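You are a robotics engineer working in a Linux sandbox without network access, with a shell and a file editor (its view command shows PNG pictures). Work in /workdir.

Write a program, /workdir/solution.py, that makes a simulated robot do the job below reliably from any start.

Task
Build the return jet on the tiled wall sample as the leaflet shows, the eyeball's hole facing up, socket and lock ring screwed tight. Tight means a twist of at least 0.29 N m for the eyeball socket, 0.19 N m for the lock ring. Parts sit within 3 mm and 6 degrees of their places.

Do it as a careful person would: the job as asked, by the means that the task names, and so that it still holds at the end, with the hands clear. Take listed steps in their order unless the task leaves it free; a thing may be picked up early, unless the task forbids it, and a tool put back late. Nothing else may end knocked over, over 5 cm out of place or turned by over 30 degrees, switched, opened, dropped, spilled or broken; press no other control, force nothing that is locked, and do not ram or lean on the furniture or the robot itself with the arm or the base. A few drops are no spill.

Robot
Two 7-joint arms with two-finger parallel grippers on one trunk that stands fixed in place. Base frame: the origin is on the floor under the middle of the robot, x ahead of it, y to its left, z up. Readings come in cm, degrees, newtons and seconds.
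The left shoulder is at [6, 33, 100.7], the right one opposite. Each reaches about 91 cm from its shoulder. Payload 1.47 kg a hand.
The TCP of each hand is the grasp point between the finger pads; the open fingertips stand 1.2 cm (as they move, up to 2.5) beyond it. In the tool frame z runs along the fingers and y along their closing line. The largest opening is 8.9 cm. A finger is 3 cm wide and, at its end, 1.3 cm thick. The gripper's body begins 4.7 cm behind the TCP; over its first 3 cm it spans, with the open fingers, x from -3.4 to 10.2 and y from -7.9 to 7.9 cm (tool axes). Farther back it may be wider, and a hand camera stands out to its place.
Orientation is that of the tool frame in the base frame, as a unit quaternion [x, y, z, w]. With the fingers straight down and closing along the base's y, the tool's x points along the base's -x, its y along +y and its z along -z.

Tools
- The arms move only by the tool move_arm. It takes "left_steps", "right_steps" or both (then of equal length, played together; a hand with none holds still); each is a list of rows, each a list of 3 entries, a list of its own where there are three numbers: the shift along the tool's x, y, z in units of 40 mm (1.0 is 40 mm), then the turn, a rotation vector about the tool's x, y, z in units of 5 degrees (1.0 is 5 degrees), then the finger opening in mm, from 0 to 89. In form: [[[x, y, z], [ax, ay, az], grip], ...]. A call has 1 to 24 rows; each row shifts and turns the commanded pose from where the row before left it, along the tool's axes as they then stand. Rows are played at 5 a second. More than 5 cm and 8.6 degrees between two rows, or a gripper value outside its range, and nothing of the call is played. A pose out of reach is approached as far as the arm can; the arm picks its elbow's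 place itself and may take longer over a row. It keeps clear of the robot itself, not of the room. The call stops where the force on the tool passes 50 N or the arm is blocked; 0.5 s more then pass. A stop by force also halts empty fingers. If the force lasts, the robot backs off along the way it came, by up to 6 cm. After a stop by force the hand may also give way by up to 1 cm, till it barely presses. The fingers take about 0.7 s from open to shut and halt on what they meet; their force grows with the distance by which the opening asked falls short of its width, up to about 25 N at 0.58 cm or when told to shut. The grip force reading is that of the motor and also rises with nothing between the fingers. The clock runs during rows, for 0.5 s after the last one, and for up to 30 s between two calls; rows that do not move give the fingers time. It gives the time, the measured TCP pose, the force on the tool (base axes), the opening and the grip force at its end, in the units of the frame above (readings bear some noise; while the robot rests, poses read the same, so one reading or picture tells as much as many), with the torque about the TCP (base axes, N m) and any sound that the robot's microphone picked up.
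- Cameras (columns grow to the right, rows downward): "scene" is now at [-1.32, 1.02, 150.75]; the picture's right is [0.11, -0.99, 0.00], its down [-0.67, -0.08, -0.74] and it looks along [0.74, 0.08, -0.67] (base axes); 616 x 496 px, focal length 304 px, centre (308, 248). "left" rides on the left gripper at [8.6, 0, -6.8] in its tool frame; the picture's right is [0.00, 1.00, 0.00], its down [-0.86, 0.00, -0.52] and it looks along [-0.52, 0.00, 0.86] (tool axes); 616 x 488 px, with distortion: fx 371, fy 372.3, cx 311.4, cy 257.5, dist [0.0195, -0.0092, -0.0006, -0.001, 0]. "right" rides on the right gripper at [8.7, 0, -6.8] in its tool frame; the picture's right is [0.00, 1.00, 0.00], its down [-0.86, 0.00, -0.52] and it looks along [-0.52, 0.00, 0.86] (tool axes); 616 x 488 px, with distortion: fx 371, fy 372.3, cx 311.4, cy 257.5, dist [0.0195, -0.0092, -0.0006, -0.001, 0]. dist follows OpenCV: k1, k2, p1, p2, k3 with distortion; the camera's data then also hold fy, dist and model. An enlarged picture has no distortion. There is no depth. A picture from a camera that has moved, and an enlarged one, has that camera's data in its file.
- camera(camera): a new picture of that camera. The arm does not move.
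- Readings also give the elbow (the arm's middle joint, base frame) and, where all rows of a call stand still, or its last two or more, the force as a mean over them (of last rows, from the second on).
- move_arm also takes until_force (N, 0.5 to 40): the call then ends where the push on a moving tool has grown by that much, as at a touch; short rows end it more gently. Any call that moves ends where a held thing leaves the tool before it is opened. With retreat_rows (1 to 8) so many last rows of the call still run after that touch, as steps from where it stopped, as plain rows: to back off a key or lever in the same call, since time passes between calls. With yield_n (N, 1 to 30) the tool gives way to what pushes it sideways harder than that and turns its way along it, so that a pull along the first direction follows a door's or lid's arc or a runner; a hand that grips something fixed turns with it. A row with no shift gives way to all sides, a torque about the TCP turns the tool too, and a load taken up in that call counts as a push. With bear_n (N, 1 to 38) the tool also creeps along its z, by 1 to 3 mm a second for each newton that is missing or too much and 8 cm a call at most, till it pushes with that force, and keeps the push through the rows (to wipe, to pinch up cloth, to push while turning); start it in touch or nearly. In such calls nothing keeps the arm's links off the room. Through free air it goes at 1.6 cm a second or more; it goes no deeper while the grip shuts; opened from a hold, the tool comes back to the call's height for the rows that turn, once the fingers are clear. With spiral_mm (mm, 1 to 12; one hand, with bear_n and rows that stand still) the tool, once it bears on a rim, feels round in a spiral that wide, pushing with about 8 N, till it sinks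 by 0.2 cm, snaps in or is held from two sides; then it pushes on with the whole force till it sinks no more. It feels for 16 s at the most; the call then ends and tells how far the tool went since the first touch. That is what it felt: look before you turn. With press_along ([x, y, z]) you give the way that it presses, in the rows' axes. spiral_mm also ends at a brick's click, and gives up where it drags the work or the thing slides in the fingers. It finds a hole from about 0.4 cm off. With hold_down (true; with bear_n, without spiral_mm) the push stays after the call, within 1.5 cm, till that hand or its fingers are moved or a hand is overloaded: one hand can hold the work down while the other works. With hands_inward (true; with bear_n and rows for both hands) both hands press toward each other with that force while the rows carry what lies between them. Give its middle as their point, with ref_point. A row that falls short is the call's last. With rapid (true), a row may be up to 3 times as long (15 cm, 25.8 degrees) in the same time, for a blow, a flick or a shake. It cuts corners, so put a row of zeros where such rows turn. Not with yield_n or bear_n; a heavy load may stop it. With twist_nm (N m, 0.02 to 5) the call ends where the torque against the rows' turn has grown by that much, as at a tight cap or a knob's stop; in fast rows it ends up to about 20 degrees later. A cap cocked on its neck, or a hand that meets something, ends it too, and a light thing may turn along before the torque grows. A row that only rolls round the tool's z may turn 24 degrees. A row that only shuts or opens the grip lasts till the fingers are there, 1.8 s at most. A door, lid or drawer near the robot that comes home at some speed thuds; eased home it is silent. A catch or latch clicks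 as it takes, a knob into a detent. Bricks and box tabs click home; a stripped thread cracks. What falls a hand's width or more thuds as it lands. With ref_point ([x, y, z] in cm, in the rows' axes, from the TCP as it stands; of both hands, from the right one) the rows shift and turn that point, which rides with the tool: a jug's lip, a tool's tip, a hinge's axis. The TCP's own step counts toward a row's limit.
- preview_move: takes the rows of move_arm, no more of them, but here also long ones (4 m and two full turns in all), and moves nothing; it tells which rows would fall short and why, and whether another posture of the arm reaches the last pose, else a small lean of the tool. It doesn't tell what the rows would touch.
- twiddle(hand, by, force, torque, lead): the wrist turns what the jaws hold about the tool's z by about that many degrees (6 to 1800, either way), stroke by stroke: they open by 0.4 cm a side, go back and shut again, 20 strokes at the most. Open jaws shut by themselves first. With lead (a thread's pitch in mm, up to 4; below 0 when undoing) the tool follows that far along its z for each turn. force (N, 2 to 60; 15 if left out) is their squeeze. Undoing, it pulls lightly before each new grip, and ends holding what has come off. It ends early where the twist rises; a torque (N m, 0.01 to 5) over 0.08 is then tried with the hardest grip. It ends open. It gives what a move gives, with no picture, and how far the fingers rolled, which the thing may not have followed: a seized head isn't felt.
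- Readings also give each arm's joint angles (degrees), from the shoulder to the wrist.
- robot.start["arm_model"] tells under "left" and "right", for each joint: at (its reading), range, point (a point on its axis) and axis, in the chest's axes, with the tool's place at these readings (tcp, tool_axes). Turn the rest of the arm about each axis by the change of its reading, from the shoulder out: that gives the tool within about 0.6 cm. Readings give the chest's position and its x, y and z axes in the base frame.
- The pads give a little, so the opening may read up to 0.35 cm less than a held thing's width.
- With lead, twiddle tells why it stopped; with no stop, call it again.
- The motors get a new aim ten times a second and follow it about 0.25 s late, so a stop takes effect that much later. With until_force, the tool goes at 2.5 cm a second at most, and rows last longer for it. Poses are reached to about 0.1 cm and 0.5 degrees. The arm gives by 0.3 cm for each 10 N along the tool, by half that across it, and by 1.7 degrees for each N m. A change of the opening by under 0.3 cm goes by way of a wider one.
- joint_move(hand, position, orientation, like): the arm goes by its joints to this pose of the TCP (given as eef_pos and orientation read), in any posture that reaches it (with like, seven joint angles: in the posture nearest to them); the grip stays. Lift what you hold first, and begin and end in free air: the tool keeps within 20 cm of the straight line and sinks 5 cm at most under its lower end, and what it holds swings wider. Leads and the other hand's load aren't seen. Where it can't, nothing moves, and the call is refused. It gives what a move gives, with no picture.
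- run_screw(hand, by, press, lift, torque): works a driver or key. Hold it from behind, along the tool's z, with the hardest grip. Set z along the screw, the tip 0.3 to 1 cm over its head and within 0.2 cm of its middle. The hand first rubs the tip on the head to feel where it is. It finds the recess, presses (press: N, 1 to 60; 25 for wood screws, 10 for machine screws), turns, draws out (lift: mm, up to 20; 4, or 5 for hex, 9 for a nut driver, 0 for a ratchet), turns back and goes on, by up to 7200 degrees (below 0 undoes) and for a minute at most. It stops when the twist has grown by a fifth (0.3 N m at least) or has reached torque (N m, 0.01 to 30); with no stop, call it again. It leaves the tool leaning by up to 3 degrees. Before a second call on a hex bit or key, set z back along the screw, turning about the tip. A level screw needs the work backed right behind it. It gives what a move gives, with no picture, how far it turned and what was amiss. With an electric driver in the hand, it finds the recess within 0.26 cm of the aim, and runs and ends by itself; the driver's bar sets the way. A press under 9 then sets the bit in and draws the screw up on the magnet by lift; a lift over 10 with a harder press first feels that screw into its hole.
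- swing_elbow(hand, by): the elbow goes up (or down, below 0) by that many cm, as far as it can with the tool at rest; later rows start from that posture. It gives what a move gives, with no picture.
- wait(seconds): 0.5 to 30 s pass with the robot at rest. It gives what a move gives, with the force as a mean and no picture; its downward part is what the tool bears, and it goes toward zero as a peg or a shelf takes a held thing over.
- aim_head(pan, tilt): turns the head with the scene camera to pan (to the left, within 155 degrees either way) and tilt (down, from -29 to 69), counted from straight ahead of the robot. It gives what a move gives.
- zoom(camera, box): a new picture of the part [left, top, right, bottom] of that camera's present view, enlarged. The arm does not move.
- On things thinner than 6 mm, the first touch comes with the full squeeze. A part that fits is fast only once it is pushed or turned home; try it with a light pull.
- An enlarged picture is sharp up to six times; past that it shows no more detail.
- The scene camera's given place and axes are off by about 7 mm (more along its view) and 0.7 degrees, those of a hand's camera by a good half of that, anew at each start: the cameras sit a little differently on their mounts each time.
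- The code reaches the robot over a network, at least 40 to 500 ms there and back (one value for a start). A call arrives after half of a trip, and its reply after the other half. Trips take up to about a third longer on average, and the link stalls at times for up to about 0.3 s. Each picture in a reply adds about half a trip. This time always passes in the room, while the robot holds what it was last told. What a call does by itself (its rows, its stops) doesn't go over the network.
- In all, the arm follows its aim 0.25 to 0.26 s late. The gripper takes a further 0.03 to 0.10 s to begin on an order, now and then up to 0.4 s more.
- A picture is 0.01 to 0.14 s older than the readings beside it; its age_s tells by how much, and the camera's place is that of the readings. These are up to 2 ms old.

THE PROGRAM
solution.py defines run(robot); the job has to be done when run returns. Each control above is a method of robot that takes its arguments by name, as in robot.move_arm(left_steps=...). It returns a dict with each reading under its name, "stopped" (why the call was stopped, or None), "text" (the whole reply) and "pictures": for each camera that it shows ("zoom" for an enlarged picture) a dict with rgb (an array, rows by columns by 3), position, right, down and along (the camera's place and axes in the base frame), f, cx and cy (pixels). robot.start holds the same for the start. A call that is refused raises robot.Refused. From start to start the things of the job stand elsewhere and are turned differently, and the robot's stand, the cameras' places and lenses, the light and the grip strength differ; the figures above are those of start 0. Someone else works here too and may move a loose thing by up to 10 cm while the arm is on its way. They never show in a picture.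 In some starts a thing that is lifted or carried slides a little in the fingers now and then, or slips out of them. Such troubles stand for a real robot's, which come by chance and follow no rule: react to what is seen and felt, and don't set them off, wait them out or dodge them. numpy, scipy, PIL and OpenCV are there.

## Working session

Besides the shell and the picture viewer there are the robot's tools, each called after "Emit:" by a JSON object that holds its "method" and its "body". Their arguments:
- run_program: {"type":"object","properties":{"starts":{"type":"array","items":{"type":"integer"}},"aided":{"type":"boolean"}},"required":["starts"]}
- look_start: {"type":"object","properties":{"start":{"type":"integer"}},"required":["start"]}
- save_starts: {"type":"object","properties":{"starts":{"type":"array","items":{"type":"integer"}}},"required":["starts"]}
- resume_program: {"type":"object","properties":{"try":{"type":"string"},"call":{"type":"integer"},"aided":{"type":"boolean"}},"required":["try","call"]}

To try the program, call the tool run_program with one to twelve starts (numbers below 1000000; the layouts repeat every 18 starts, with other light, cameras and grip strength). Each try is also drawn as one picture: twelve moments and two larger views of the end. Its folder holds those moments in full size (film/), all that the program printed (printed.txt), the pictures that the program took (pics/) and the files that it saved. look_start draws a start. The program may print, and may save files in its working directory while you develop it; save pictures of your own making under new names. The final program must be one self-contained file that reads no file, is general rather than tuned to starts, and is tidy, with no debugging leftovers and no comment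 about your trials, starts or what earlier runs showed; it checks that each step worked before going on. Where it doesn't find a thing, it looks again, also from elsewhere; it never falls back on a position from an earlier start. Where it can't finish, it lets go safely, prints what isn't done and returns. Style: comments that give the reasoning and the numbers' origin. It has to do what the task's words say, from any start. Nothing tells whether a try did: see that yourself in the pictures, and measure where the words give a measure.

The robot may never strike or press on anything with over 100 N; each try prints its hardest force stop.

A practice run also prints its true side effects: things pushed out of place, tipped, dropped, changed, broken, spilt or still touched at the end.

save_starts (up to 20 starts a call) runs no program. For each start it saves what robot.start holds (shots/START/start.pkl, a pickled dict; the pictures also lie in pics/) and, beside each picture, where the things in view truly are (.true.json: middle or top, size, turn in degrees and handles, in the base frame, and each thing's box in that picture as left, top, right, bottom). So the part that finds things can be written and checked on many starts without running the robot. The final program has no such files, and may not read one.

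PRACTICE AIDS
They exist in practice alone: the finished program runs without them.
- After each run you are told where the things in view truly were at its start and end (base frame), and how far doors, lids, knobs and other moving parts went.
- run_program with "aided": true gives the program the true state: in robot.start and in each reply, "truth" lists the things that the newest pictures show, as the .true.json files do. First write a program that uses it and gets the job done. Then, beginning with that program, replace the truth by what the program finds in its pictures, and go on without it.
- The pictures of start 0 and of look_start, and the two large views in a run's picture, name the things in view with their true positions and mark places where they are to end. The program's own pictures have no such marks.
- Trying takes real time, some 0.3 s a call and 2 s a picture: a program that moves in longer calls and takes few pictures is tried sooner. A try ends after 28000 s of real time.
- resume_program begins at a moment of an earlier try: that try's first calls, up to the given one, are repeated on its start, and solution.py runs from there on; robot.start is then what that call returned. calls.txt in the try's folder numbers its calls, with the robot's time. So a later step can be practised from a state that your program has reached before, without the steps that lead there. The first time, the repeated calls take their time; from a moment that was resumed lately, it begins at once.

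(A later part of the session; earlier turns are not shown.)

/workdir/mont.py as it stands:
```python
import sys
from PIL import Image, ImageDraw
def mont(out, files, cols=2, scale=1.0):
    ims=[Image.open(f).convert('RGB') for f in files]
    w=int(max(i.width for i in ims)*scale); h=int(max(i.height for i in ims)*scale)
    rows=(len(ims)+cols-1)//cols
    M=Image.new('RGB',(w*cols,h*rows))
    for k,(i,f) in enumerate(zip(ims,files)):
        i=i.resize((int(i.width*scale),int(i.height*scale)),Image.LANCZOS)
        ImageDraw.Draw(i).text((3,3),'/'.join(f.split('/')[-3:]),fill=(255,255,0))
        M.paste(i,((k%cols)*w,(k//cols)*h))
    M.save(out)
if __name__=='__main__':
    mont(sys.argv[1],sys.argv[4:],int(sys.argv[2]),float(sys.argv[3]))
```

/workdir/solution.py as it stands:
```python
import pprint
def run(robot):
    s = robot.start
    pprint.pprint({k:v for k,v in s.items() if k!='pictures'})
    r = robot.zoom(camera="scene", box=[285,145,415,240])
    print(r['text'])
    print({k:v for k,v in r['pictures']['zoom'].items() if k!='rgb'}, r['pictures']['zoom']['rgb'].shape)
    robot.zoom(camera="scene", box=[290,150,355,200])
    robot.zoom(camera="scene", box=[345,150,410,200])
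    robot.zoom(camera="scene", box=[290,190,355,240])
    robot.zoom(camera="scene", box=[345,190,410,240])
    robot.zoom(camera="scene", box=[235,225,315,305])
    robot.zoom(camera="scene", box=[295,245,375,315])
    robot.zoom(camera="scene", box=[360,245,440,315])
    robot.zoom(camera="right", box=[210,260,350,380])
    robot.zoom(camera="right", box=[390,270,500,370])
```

View /workdir/tmp/a.png

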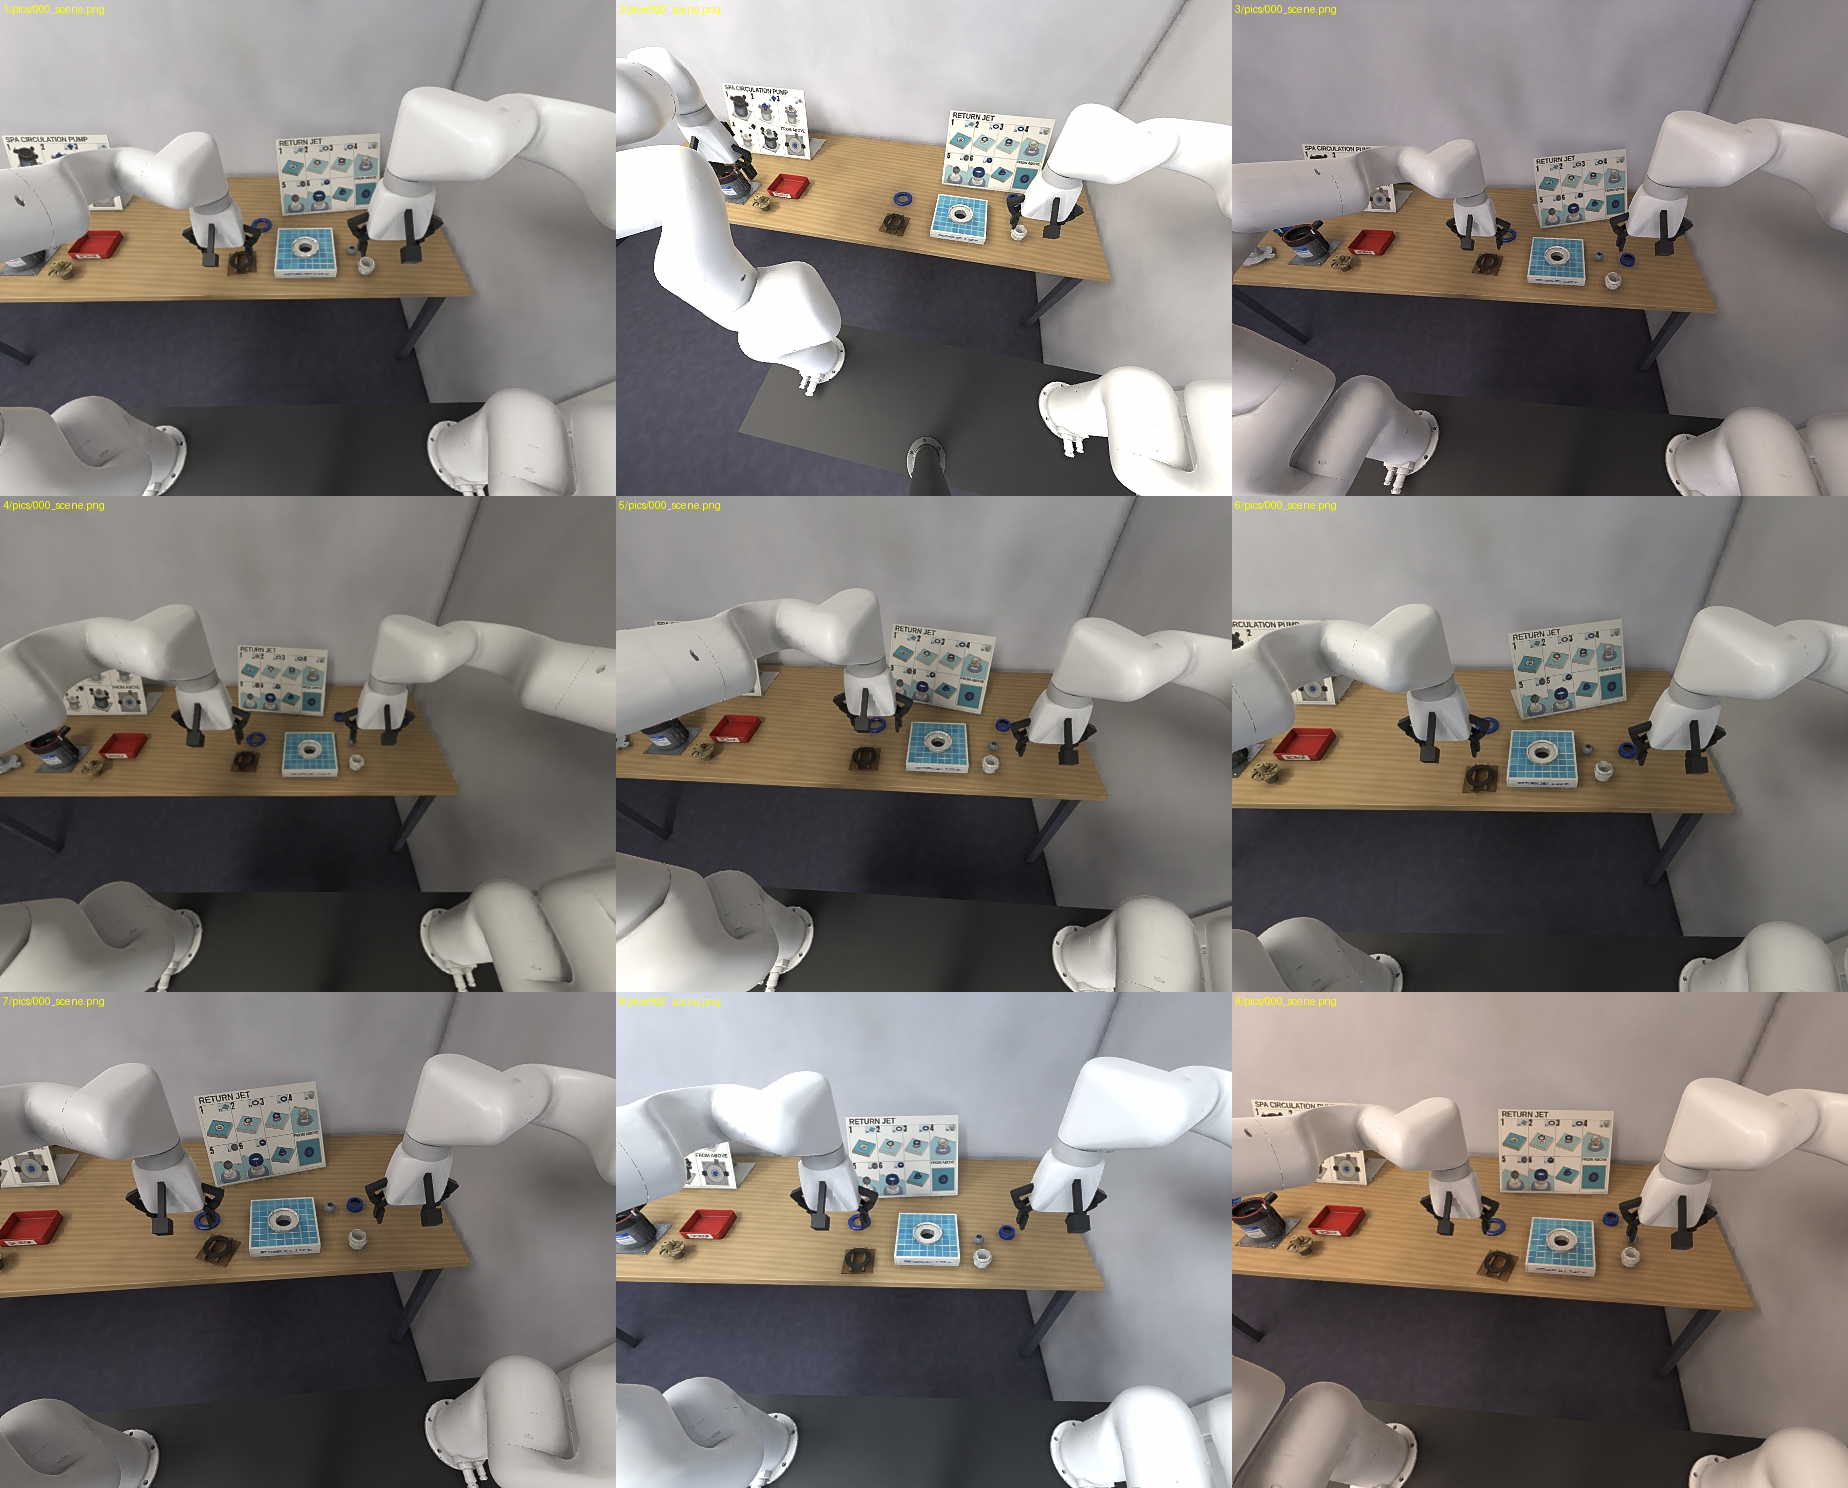

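View /workdir/tmp/b.png

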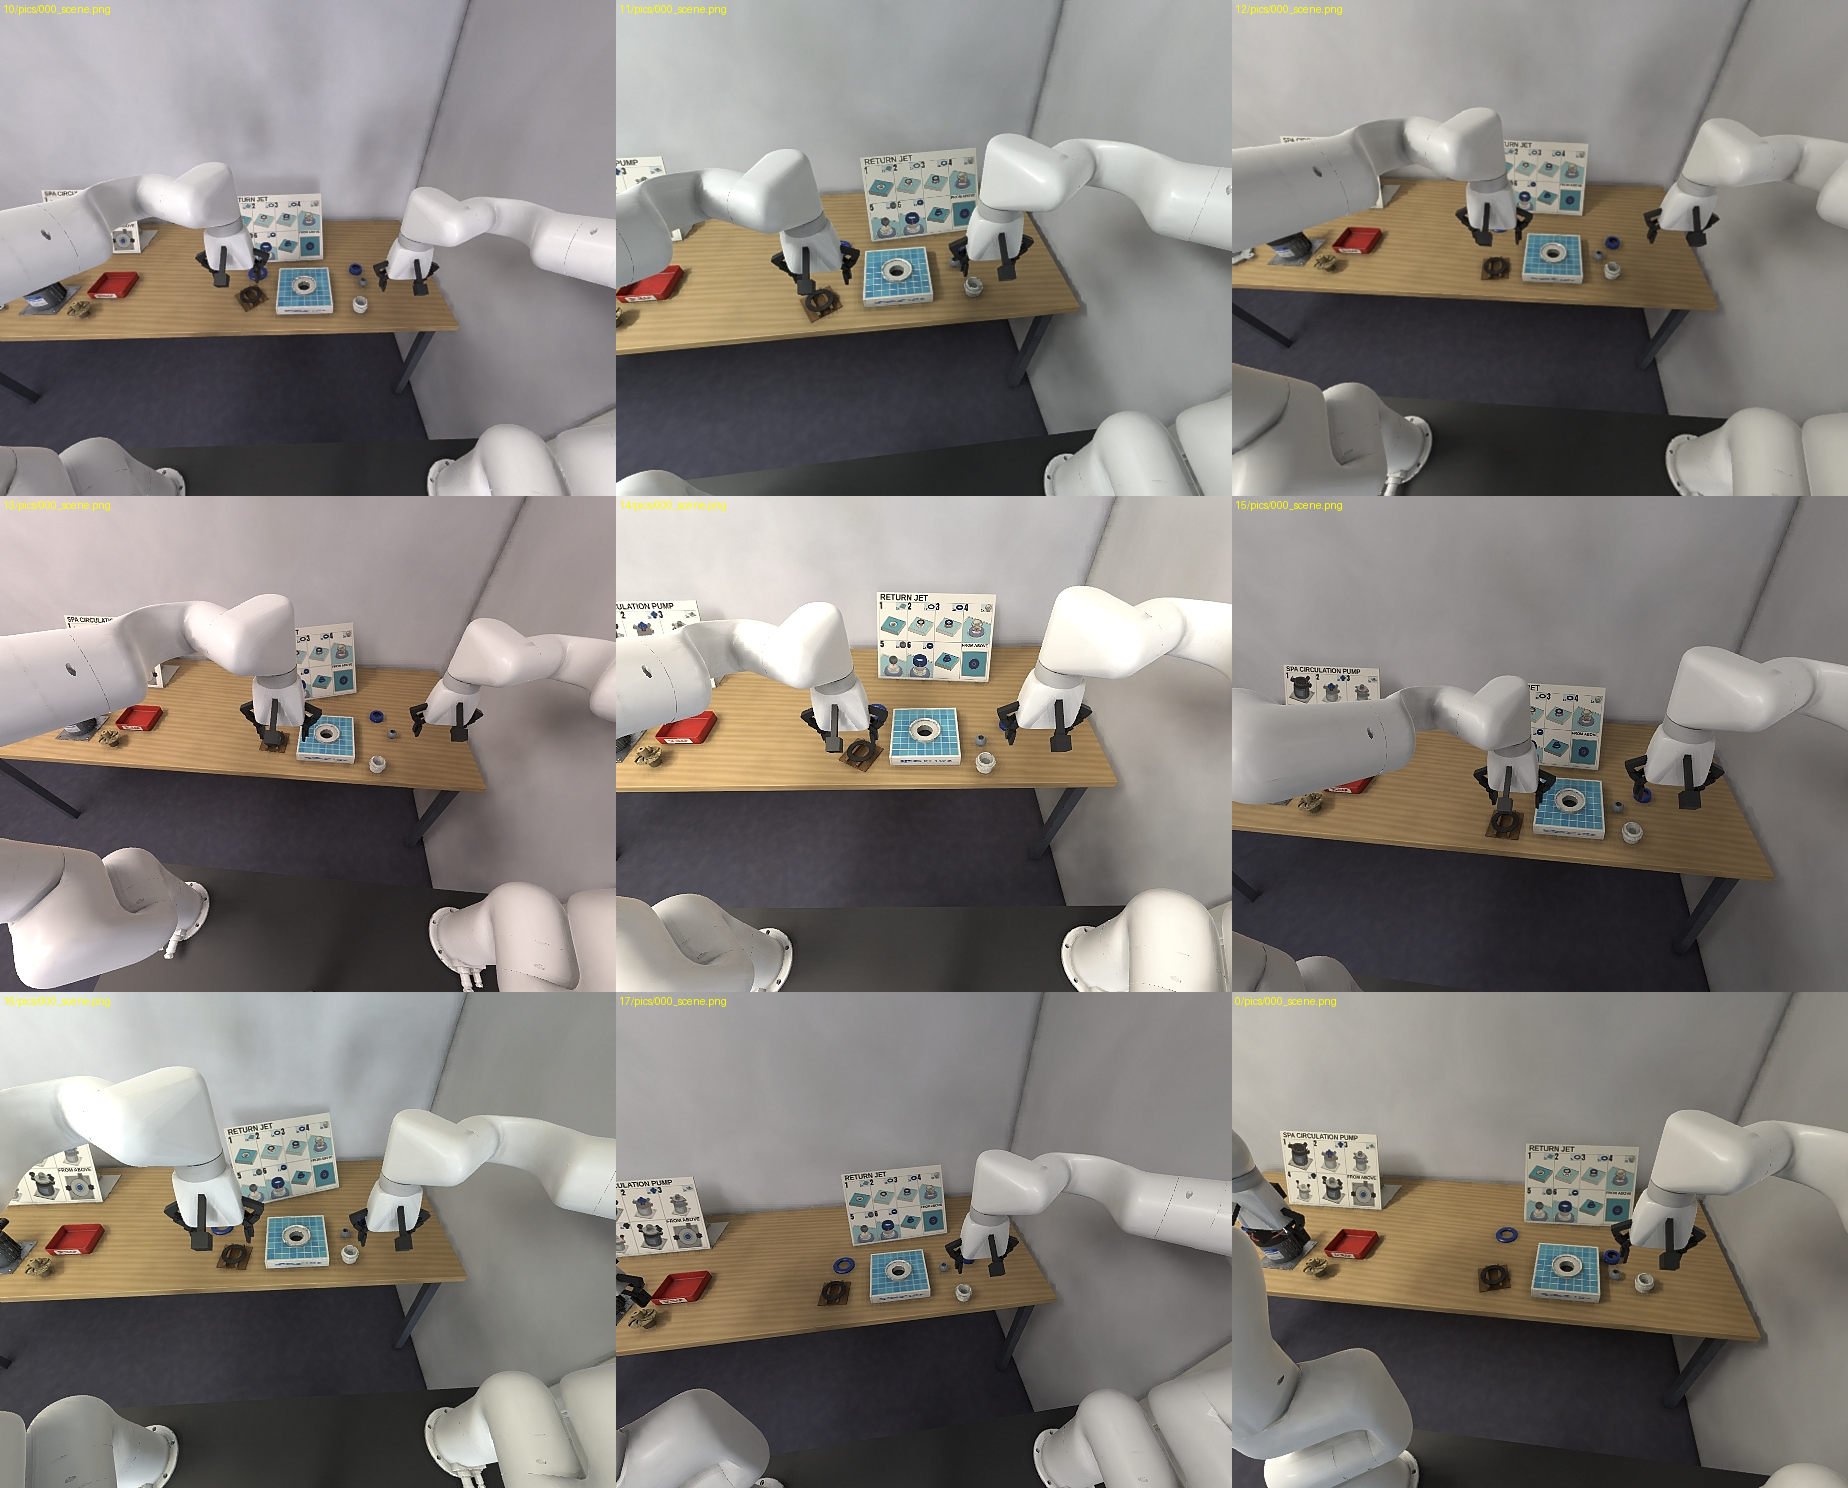

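```bash
cd /workdir; mkdir -p dev; cat > dev/lib0.py <<'EOF'
import numpy as np, time, pickle
from scipy.spatial.transform import Rotation as Rot
DOWN = np.diag([-1.0, 1.0, -1.0])
def rz(a): return Rot.from_euler('z', a, degrees=True).as_matrix()
def ry(a): return Rot.from_euler('y', a, degrees=True).as_matrix()
def rx(a): return Rot.from_euler('x', a, degrees=True).as_matrix()
def ori(yaw=0, tilt=0):
    return rz(yaw) @ ry(-tilt) @ DOWN
class Bot:
    def __init__(s, robot):
        s.r = robot; s.last = robot.start
        s.grip = {h: min(89, robot.start[h+'_finger_gap']*10) for h in ('left','right')}
        s.log=[]
    def pose(s, h):
        return np.array(s.last[h+'_eef_pos'], float), Rot.from_quat(s.last[h+'_orientation']).as_matrix()
    def rows(s, p0, R0, p1, R1, grip, step=4.0, astep=8.0):
        rv = Rot.from_matrix(R0.T @ R1).as_rotvec()
        n = max(1, int(np.ceil(max(np.linalg.norm(p1-p0)/step, np.degrees(np.linalg.norm(rv))/astep))))
        out=[]; R=R0
        for i in range(n):
            out.append([(R.T @ (p1-p0)/n/4).tolist(), (np.degrees(rv)/n/5).tolist(), grip])
            R = R @ Rot.from_rotvec(rv/n).as_matrix()
        return out
    def go(s, h, p, R=None, grip=None, step=4.0, **kw):
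        p0,R0 = s.pose(h)
        if R is None: R=R0
        if grip is not None: s.grip[h]=grip
        rows = s.rows(p0,R0,np.array(p,float),R,s.grip[h],step)
        for i in range(0,len(rows),24):
            s.last = s.r.move_arm(**{h+'_steps': rows[i:i+24]}, **kw)
            if s.last['stopped']: break
        p1,R1=s.pose(h)
        print('go',h,np.round(p,2),'->',p1,'ang err %.2f'%np.degrees(Rot.from_matrix(R1.T@R).magnitude()),'F',s.last[h+'_wrist_force'],'T',s.last[h+'_ft_torque'],'gap',s.last[h+'_finger_gap'],s.last[h+'_grip_force'],'q',s.last[h+'_joint angles'],s.last['stopped'],'t',s.last['time'])
        return s.last
    def zoom_at(s, cam, pic, P, rad):
        d = np.array(P,float)-pic['position']
        z = d@pic['along']; u = pic['cx']+pic['f']*(d@pic['right'])/z; v = pic['cy']+pic['f']*(d@pic['down'])/z
        r = pic['f']*rad/z
        H,W=pic['rgb'].shape[:2]
        box=[max(0,int(u-r*1.26)),max(0,int(v-r)),min(W,int(u+r*1.26)),min(H,int(v+r))]
        z = s.r.zoom(camera=cam, box=box)
        print('zoom',box,z['text'][:200])
        s.log.append((s.pose(cam) if cam!='scene' else None, z['pictures']['zoom'], P))
        return z
def truth(r):
    return {t['name']:t for t in r.get('truth',[])}
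EOF
cat > dev/e1.py <<'EOF'
def run(robot):
    b=Bot(robot); T=truth(robot.start)
    t=time.time()
    r=b.go('right',[60,-5,95],ori(0))
    print(r['text']); print(r.keys(), r['pictures'].keys(), time.time()-t)
    r=b.go('right',[65,0,90],ori(0))
    b.zoom_at('right',r['pictures']['right'],[65.5,0,78.5],6)
    r=b.go('right',[62,0,86],ori(0,25))
    b.zoom_at('right',r['pictures']['right'],[65.5,0,78.5],6)
    r=b.go('right',[60,0,95],ori(0,-20))
    b.zoom_at('right',r['pictures']['right'],[65.5,0,78.5],6)
    for n in ['eyeball socket','jet eyeball','lock ring']:
        c=np.array(T[n]['centre'])
        r=b.go('right',[min(c[0],70),c[1],88],ori(0))
        b.zoom_at('right',r['pictures']['right'],c,3.5)
    r=b.go('right',[50,-25,95],ori(0))
    r=b.go('right',[50,-24,86],ori(0,40))
    for n in ['eyeball socket','jet eyeball','lock ring']:
        c=np.array(T[n]['centre'])
        b.zoom_at('right',r['pictures']['right'],c,3.5)
    print(robot.preview_move(right_steps=[[[0,0,10],[0,0,0],89]])['text'])
    r=b.go('right',[45,-30,100],ori(0))
    r=b.go('left',[60,24,95],ori(0))
    r=b.go('left',[61.4,23.7,86],ori(0))
    b.zoom_at('left',r['pictures']['left'],T['rubber gasket']['centre'],6)
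    r=b.go('left',[74,23.7,88],ori(0,15))
    b.zoom_at('left',r['pictures']['left'],T['face ring']['centre'],5)
    r=b.go('left',[68,33,86],ori(-20,35))
    b.zoom_at('left',r['pictures']['left'],T['face ring']['centre'],5)
    r=b.go('left',[50,24,95],ori(0,35))
    r=b.go('left',[50,24,86],ori(0,40))
    b.zoom_at('left',r['pictures']['left'],T['rubber gasket']['centre'],6)
    pickle.dump(b.log,open('log.pkl','wb'))
    print(time.time()-t)
EOF
cat dev/lib0.py dev/e1.py > solution.py
```

```text
(no output)
```

Emit:
{"method": "run_program", "body": {"starts": [0], "aided": true}}

```text
start 0: the program crashed; ended at 4 s after 2 calls; force stops 0; side effects: none; picture: runs/003_start0/film.png
truly, at the start (base frame, cm): rubber gasket middle [61.4, 23.7, 75.9], turned -72.0 degrees; face ring middle [82.7, 23.5, 74.5], turned -96.0 degrees; jet eyeball middle [66.1, -15.9, 75.4], turned -114.0 degrees; eyeball socket middle [62.7, -24.5, 76.2], turned -103.0 degrees; lock ring middle [74.3, -15.3, 75.1], turned -94.0 degrees; scaled impeller middle [57.0, 82.0, 77.5], turned -90.0 degrees; scrap tray middle [70.5, 78.0, 75.7], turned -90.0 degrees; tiled wall sample middle [65.5, 0.0, 76.5], turned -90.0 degrees
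truly, at the end (base frame, cm): rubber gasket middle [61.4, 23.7, 75.9], turned -72.0 degrees; face ring middle [82.7, 23.5, 74.5], turned -96.0 degrees; jet eyeball middle [66.1, -15.9, 75.4], turned -114.0 degrees; eyeball socket middle [62.7, -24.5, 76.2], turned -103.0 degrees; lock ring middle [74.3, -15.3, 75.1], turned -94.0 degrees; tiled wall sample middle [65.5, 0.0, 76.5], turned -90.0 degrees; gasket rest middle [61.4, 23.7, 74.8], turned -72.0 degrees; scaled impeller middle [57.0, 82.0, 77.5], turned -90.0 degrees; leaflet middle [101.1, -2.6, 87.3], turned -88.0 degrees; scrap tray middle [70.5, 78.0, 75.7], turned -90.0 degrees
go right [60 -5 95] -> [59.86 -4.99 94.99] ang err 0.23 F [0.4, -0.3, 1.1] T [0.02, 0.04, 0.03] gap 8.87 0.0 q [63.3, 37.7, -51.1, 81.0, 29.3, 75.2, -169.3] None t 1.9
time: 1.9
left_eef_pos: [44.48, 67.41, 103.27]
left_orientation: [0.0, 1.0, 0.001, 0.0]
left_wrist_force: [0.7, 0.6, -0.4]
left_ft_torque: [-0.05, 0.01, -0.01]
left_finger_gap: 8.9
left_grip_force: 0.0
left_joint angles: [-28.7, 7.5, -14.1, 97.4, 1.8, 75.4, 136.8]
left_elbow: [13.17, 38.44, 129.25]
right_eef_pos: [59.86, -4.99, 94.99]
right_orientation: [0.0, 1.0, -0.002, 0.0]
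right_wrist_force: [0.4, -0.3, 1.1]
right_ft_torque: [0.02, 0.04, 0.03]
right_finger_gap: 8.87
right_grip_force: 0.0
right_joint angles: [63.3, 37.7, -51.1, 81.0, 29.3, 75.2, -169.3]
right_elbow: [18.61, -16.3, 122.18]
right joints allow a turn about the tool's z of: [360.0, -10.0]
chest position: [-0.02, 0.0, 100.68]
chest axes: [[1.0, 0.0, 0.0001], [0.0, 1.0, 0.0], [-0.0001, 0.0, 1.0]]
head pan, tilt: [6.5, 42.3]
dict_keys(['stopped', 'text', 'time', 'left_eef_pos', 'left_orientation', 'left_wrist_force', 'left_ft_torque', 'left_finger_gap', 'left_grip_force', 'left_joint angles', 'left_elbow', 'right_eef_pos', 'right_orientation', 'right_wrist_force', 'right_ft_torque', 'right_finger_gap', 'right_grip_force', 'right_joint angles', 'right_elbow', "right joints allow a turn about the tool's z of", 'chest position', 'chest axes', 'head pan, tilt', 'truth', 'pictures']) dict_keys([]) 1.3501403331756592
go right [65  0 90] -> [64.97  0.12 89.95] ang err 0.36 F [0.4, -0.1, -0.2] T [-0.01, -0.03, 0.03] gap 8.87 0.0 q [51.7, 54.4, -44.6, 58.1, 35.8, 79.4, -165.6] None t 3.8
Traceback (most recent call last):
  File "solution.py", line 53, in run
    b.zoom_at('right',r['pictures']['right'],[65.5,0,78.5],6)
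                      ~~~~~~~~~~~~~^^^^^^^^^
KeyError: 'right'
```

```bash
cd /workdir; python3 - <<'EOF'
s=open('dev/e1.py').read()
s=s.replace("b.zoom_at('right',r['pictures']['right'],","b.zoom_at('right',None,").replace("b.zoom_at('left',r['pictures']['left'],","b.zoom_at('left',None,")
s=s.replace("print(r['text']); print(r.keys(), r['pictures'].keys(), time.time()-t)","print(robot.camera(camera='right')['text'])")
open('dev/e1.py','w').write(s)
s=open('dev/lib0.py').read()
s=s.replace("        d = np.array(P,float)-pic['position']","        if pic is None: pic=s.r.camera(camera=cam)['pictures'][cam]\n        d = np.array(P,float)-pic['position']")
open('dev/lib0.py','w').write(s)
EOF
cat dev/lib0.py dev/e1.py > solution.py
```

```text
(no output)
```

Emit:
{"method": "run_program", "body": {"starts": [0], "aided": true}}

```text
start 0: the program ran to its end; ended at 38 s after 44 calls; force stops 0; side effects: none; picture: runs/004_start0/film.png
truly, at the start (base frame, cm): rubber gasket middle [61.4, 23.7, 75.9], turned -72.0 degrees; face ring middle [82.7, 23.5, 74.5], turned -96.0 degrees; jet eyeball middle [66.1, -15.9, 75.4], turned -114.0 degrees; eyeball socket middle [62.7, -24.5, 76.2], turned -103.0 degrees; lock ring middle [74.3, -15.3, 75.1], turned -94.0 degrees; scaled impeller middle [57.0, 82.0, 77.5], turned -90.0 degrees; scrap tray middle [70.5, 78.0, 75.7], turned -90.0 degrees; tiled wall sample middle [65.5, 0.0, 76.5], turned -90.0 degrees
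truly, at the end (base frame, cm): rubber gasket middle [61.4, 23.7, 75.9], turned -72.0 degrees; face ring middle [82.7, 23.5, 74.5], turned -96.0 degrees; jet eyeball middle [66.1, -15.9, 75.4], turned -114.0 degrees; eyeball socket middle [62.7, -24.5, 76.2], turned -103.0 degrees; lock ring middle [74.3, -15.3, 75.1], turned -94.0 degrees; gasket rest middle [61.4, 23.7, 74.8], turned -72.0 degrees; tiled wall sample middle [65.5, 0.0, 76.5], turned -90.0 degrees
 [-0.7, 0.7, 0.6] T [-0.04, 0.02, 0.01] gap 8.87 0.0 q [20.8, 44.2, -8.7, 67.7, 6.4, 68.6, -167.8] None t 13.9
zoom [243, 217, 382, 328] 4.41 times; it has an f, cx and cy of its own
go right [ 50 -25  95] -> [ 49.71 -24.78  95.12] ang err 0.53 F [-0.6, -0.2, 0.3] T [0.0, 0.01, -0.03] gap 8.87 0.0 q [20.6, -3.7, -10.0, 123.7, -0.2, 60.0, -169.4] None t 16.9
go right [ 50 -24  86] -> [ 49.95 -24.53  93.7 ] ang err 34.04 F [-0.4, -0.6, -0.2] T [0.03, 0.02, 0.03] gap 8.87 0.1 q [96.8, -35.4, -75.9, 127.9, -41.9, 62.5, -137.6] stopped in row 3 (right hand): the arm was blocked; the commanded pose is now the measured one t 19.6
zoom [259, 257, 361, 338] 6.05 times; it has an f, cx and cy of its own
zoom [355, 281, 449, 356] 6.53 times; it has an f, cx and cy of its own
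zoom [354, 337, 437, 402] 7.44 times; it has an f, cx and cy of its own
every row is in reach
go right [ 45 -30 100] -> [ 49.36 -24.55  94.58] ang err 5.81 F [0.5, 0.5, -0.4] T [-0.01, -0.02, 0.0] gap 8.87 0.0 q [93.4, -32.5, -72.8, 128.2, -38.2, 62.5, -140.7] stopped in row 2 (right hand): the arm was blocked (forearm on something outside); the commanded pose is now the measured one t 23.0
go left [60 24 95] -> [59.9  24.05 95.04] ang err 0.00 F [-0.2, 0.4, -0.1] T [-0.01, -0.05, 0.01] gap 8.9 0.1 q [54.6, 23.3, -53.0, 99.7, 20.1, 67.1, 175.8] None t 27.0
go left [61.4 23.7 86. ] -> [61.47 23.83 85.91] ang err 0.11 F [-0.1, 0.6, -0.2] T [0.04, 0.02, 0.02] gap 8.9 0.1 q [50.0, 33.5, -48.1, 102.1, 29.1, 57.7, 170.5] None t 28.2
zoom [159, 114, 458, 351] 2.07 times; it has an f, cx and cy of its own
go left [74.  23.7 88. ] -> [74.04 23.55 88.11] ang err 0.17 F [0.1, 0.3, 0.0] T [0.02, 0.04, 0.0] gap 8.9 0.0 q [39.7, 45.2, -43.4, 82.9, 35.5, 50.0, 169.3] None t 30.8
zoom [219, 187, 399, 330] 3.42 times; it has an f, cx and cy of its own
go left [68 33 86] -> [67.93 32.91 86.01] ang err 0.33 F [1.0, -0.4, 0.3] T [-0.08, 0.02, -0.01] gap 8.9 0.1 q [20.8, 24.3, -21.1, 115.2, 69.0, 18.8, 101.5] None t 32.7
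zoom [188, 199, 341, 320] 4.04 times; it has an f, cx and cy of its own
go left [50 24 95] -> [50.01 24.17 95.2 ] ang err 0.31 F [0.1, -0.4, 0.6] T [0.01, -0.02, -0.01] gap 8.9 0.1 q [127.0, 47.6, -112.0, 148.3, 71.0, 33.2, 144.9] None t 36.5
go left [50 24 86] -> [50.1  24.02 85.75] ang err 0.40 F [-0.6, 0.1, -0.2] T [0.0, -0.01, -0.02] gap 8.9 0.0 q [112.9, 41.3, -86.1, 147.4, 112.2, 17.5, 112.9] None t 37.8
zoom [190, 140, 421, 324] 2.66 times; it has an f, cx and cy of its own
60.474523067474365
```

```bash
cd /workdir; head -30 runs/004_start0/printed.txt | cut -c1-260; ls runs/004_start0 runs/004_start0/pics | tr '\n' ' '; python3 mont.py tmp/a.png 3 1 $(ls runs/004_start0/pics/*zoom.png | head -6);  python3 mont.py tmp/b.png 3 1 $(ls runs/004_start0/pics/*zoom.png | tail -6)
```

```text
go right [60 -5 95] -> [59.9  -5.   94.99] ang err 0.23 F [0.4, -0.3, 1.1] T [0.03, 0.04, 0.03] gap 8.87 0.0 q [63.2, 37.7, -51.1, 80.9, 29.3, 75.3, -169.3] None t 1.9
taken
go right [65  0 90] -> [64.99  0.17 89.78] ang err 0.28 F [0.1, 0.3, 0.0] T [-0.01, 0.02, 0.01] gap 8.87 0.0 q [51.5, 54.6, -44.3, 57.7, 35.6, 79.5, -165.4] None t 3.5
zoom [168, 119, 446, 340] 2.22 times; it has an f, cx and cy of its own
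go right [62  0 86] -> [62.06 -0.24 86.2 ] ang err 0.35 F [0.5, 0.6, 0.6] T [0.03, 0.02, -0.03] gap 8.87 0.0 q [76.2, 40.9, -49.3, 103.1, 29.6, 29.7, -163.3] None t 5.5
zoom [153, 118, 474, 373] 1.92 times; it has an f, cx and cy of its own
go right [60  0 95] -> [6.015e+01 5.000e-02 9.419e+01] ang err 4.27 F [0.4, -0.3, -0.8] T [0.03, 0.02, 0.0] gap 8.87 0.0 q [36.1, 61.9, -31.5, 27.5, 33.4, 108.7, -156.9] None t 7.8
zoom [206, 241, 416, 408] 2.94 times; it has an f, cx and cy of its own
go right [ 62.7 -24.5  88. ] -> [ 62.7  -24.56  87.77] ang err 0.28 F [-0.1, 0.3, 0.4] T [-0.01, 0.04, 0.0] gap 8.87 0.1 q [19.5, 25.1, -12.9, 99.4, 6.8, 56.2, -175.9] None t 11.1
zoom [229, 154, 392, 283] 3.78 times; it has an f, cx and cy of its own
go right [ 66.1 -15.9  88. ] -> [ 66.32 -15.88  87.95] ang err 0.23 F [0.6, -0.4, 0.0] T [0.04, 0.02, -0.02] gap 8.87 0.2 q [23.1, 35.5, -9.7, 82.4, 6.1, 62.6, -167.6] None t 12.7
zoom [230, 147, 388, 272] 3.90 times; it has an f, cx and cy of its own
go right [ 70.  -15.3  88. ] -> [ 69.98 -15.4   88.08] ang err 0.11 F [-0.7, 0.7, 0.6] T [-0.04, 0.02, 0.01] gap 8.87 0.0 q [20.8, 44.2, -8.7, 67.7, 6.4, 68.6, -167.8] None t 13.9
zoom [243, 217, 382, 328] 4.41 times; it has an f, cx and cy of its own
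go right [ 50 -25  95] -> [ 49.71 -24.78  95.12] ang err 0.53 F [-0.6, -0.2, 0.3] T [0.0, 0.01, -0.03] gap 8.87 0.0 q [20.6, -3.7, -10.0, 123.7, -0.2, 60.0, -169.4] None t 16.9
go right [ 50 -24  86] -> [ 49.95 -24.53  93.7 ] ang err 34.04 F [-0.4, -0.6, -0.2] T [0.03, 0.02, 0.03] gap 8.87 0.1 q [96.8, -35.4, -75.9, 127.9, -41.9, 62.5, -137.6] stopped in row 3 (right hand): the arm was blocked; the commanded pose is now the measured 
zoom [259, 257, 361, 338] 6.05 times; it has an f, cx and cy of its own
zoom [355, 281, 449, 356] 6.53 times; it has an f, cx and cy of its own
zoom [354, 337, 437, 402] 7.44 times; it has an f, cx and cy of its own
every row is in reach
go right [ 45 -30 100] -> [ 49.36 -24.55  94.58] ang err 5.81 F [0.5, 0.5, -0.4] T [-0.01, -0.02, 0.0] gap 8.87 0.0 q [93.4, -32.5, -72.8, 128.2, -38.2, 62.5, -140.7] stopped in row 2 (right hand): the arm was blocked (forearm on something outside); the comman
go left [60 24 95] -> [59.9  24.05 95.04] ang err 0.00 F [-0.2, 0.4, -0.1] T [-0.01, -0.05, 0.01] gap 8.9 0.1 q [54.6, 23.3, -53.0, 99.7, 20.1, 67.1, 175.8] None t 27.0
go left [61.4 23.7 86. ] -> [61.47 23.83 85.91] ang err 0.11 F [-0.1, 0.6, -0.2] T [0.04, 0.02, 0.02] gap 8.9 0.1 q [50.0, 33.5, -48.1, 102.1, 29.1, 57.7, 170.5] None t 28.2
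zoom [159, 114, 458, 351] 2.07 times; it has an f, cx and cy of its own
go left [74.  23.7 88. ] -> [74.04 23.55 88.11] ang err 0.17 F [0.1, 0.3, 0.0] T [0.02, 0.04, 0.0] gap 8.9 0.0 q [39.7, 45.2, -43.4, 82.9, 35.5, 50.0, 169.3] None t 30.8
zoom [219, 187, 399, 330] 3.42 times; it has an f, cx and cy of its own
go left [68 33 86] -> [67.93 32.91 86.01] ang err 0.33 F [1.0, -0.4, 0.3] T [-0.08, 0.02, -0.01] gap 8.9 0.1 q [20.8, 24.3, -21.1, 115.2, 69.0, 18.8, 101.5] None t 32.7
zoom [188, 199, 341, 320] 4.04 times; it has an f, cx and cy of its own
go left [50 24 95] -> [50.01 24.17 95.2 ] ang err 0.31 F [0.1, -0.4, 0.6] T [0.01, -0.02, -0.01] gap 8.9 0.1 q [127.0, 47.6, -112.0, 148.3, 71.0, 33.2, 144.9] None t 36.5
go left [50 24 86] -> [50.1  24.02 85.75] ang err 0.40 F [-0.6, 0.1, -0.2] T [0.0, -0.01, -0.02] gap 8.9 0.0 q [112.9, 41.3, -86.1, 147.4, 112.2, 17.5, 112.9] None t 37.8
runs/004_start0: calls.txt film film.png log.pkl pics printed.txt solution.py  runs/004_start0/pics: 000_left.json 000_left.png 000_right.json 000_right.png 000_scene.json 000_scene.png 002_right.json 002_right.png 004_right.json 004_right.png 005_zoom.json 005_zoom.png 008_right.json 008_right.png 009_zoom.json 009_zoom.png 011_right.json 011_right.png 012_zoom.json 012_zoom.png 015_right.json 015_right.png 016_zoom.json 016_zoom.png 018_right.json 018_right.png 019_zoom.json 019_zoom.png 021_right.json 021_right.png 022_zoom.json 022_zoom.png 026_right.json 026_right.png 027_zoom.json 027_zoom.png 028_right.json 028_right.png 029_zoom.json 029_zoom.png 030_right.json 030_right.png 031_zoom.json 031_zoom.png 038_left.json 038_left.png 039_zoom.json 039_zoom.png 041_left.json 041_left.png 042_zoom.json 042_zoom.png 044_left.json 044_left.png 045_zoom.json 045_zoom.png 049_left.json 049_left.png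 050_zoom.json 050_zoom.png 
```

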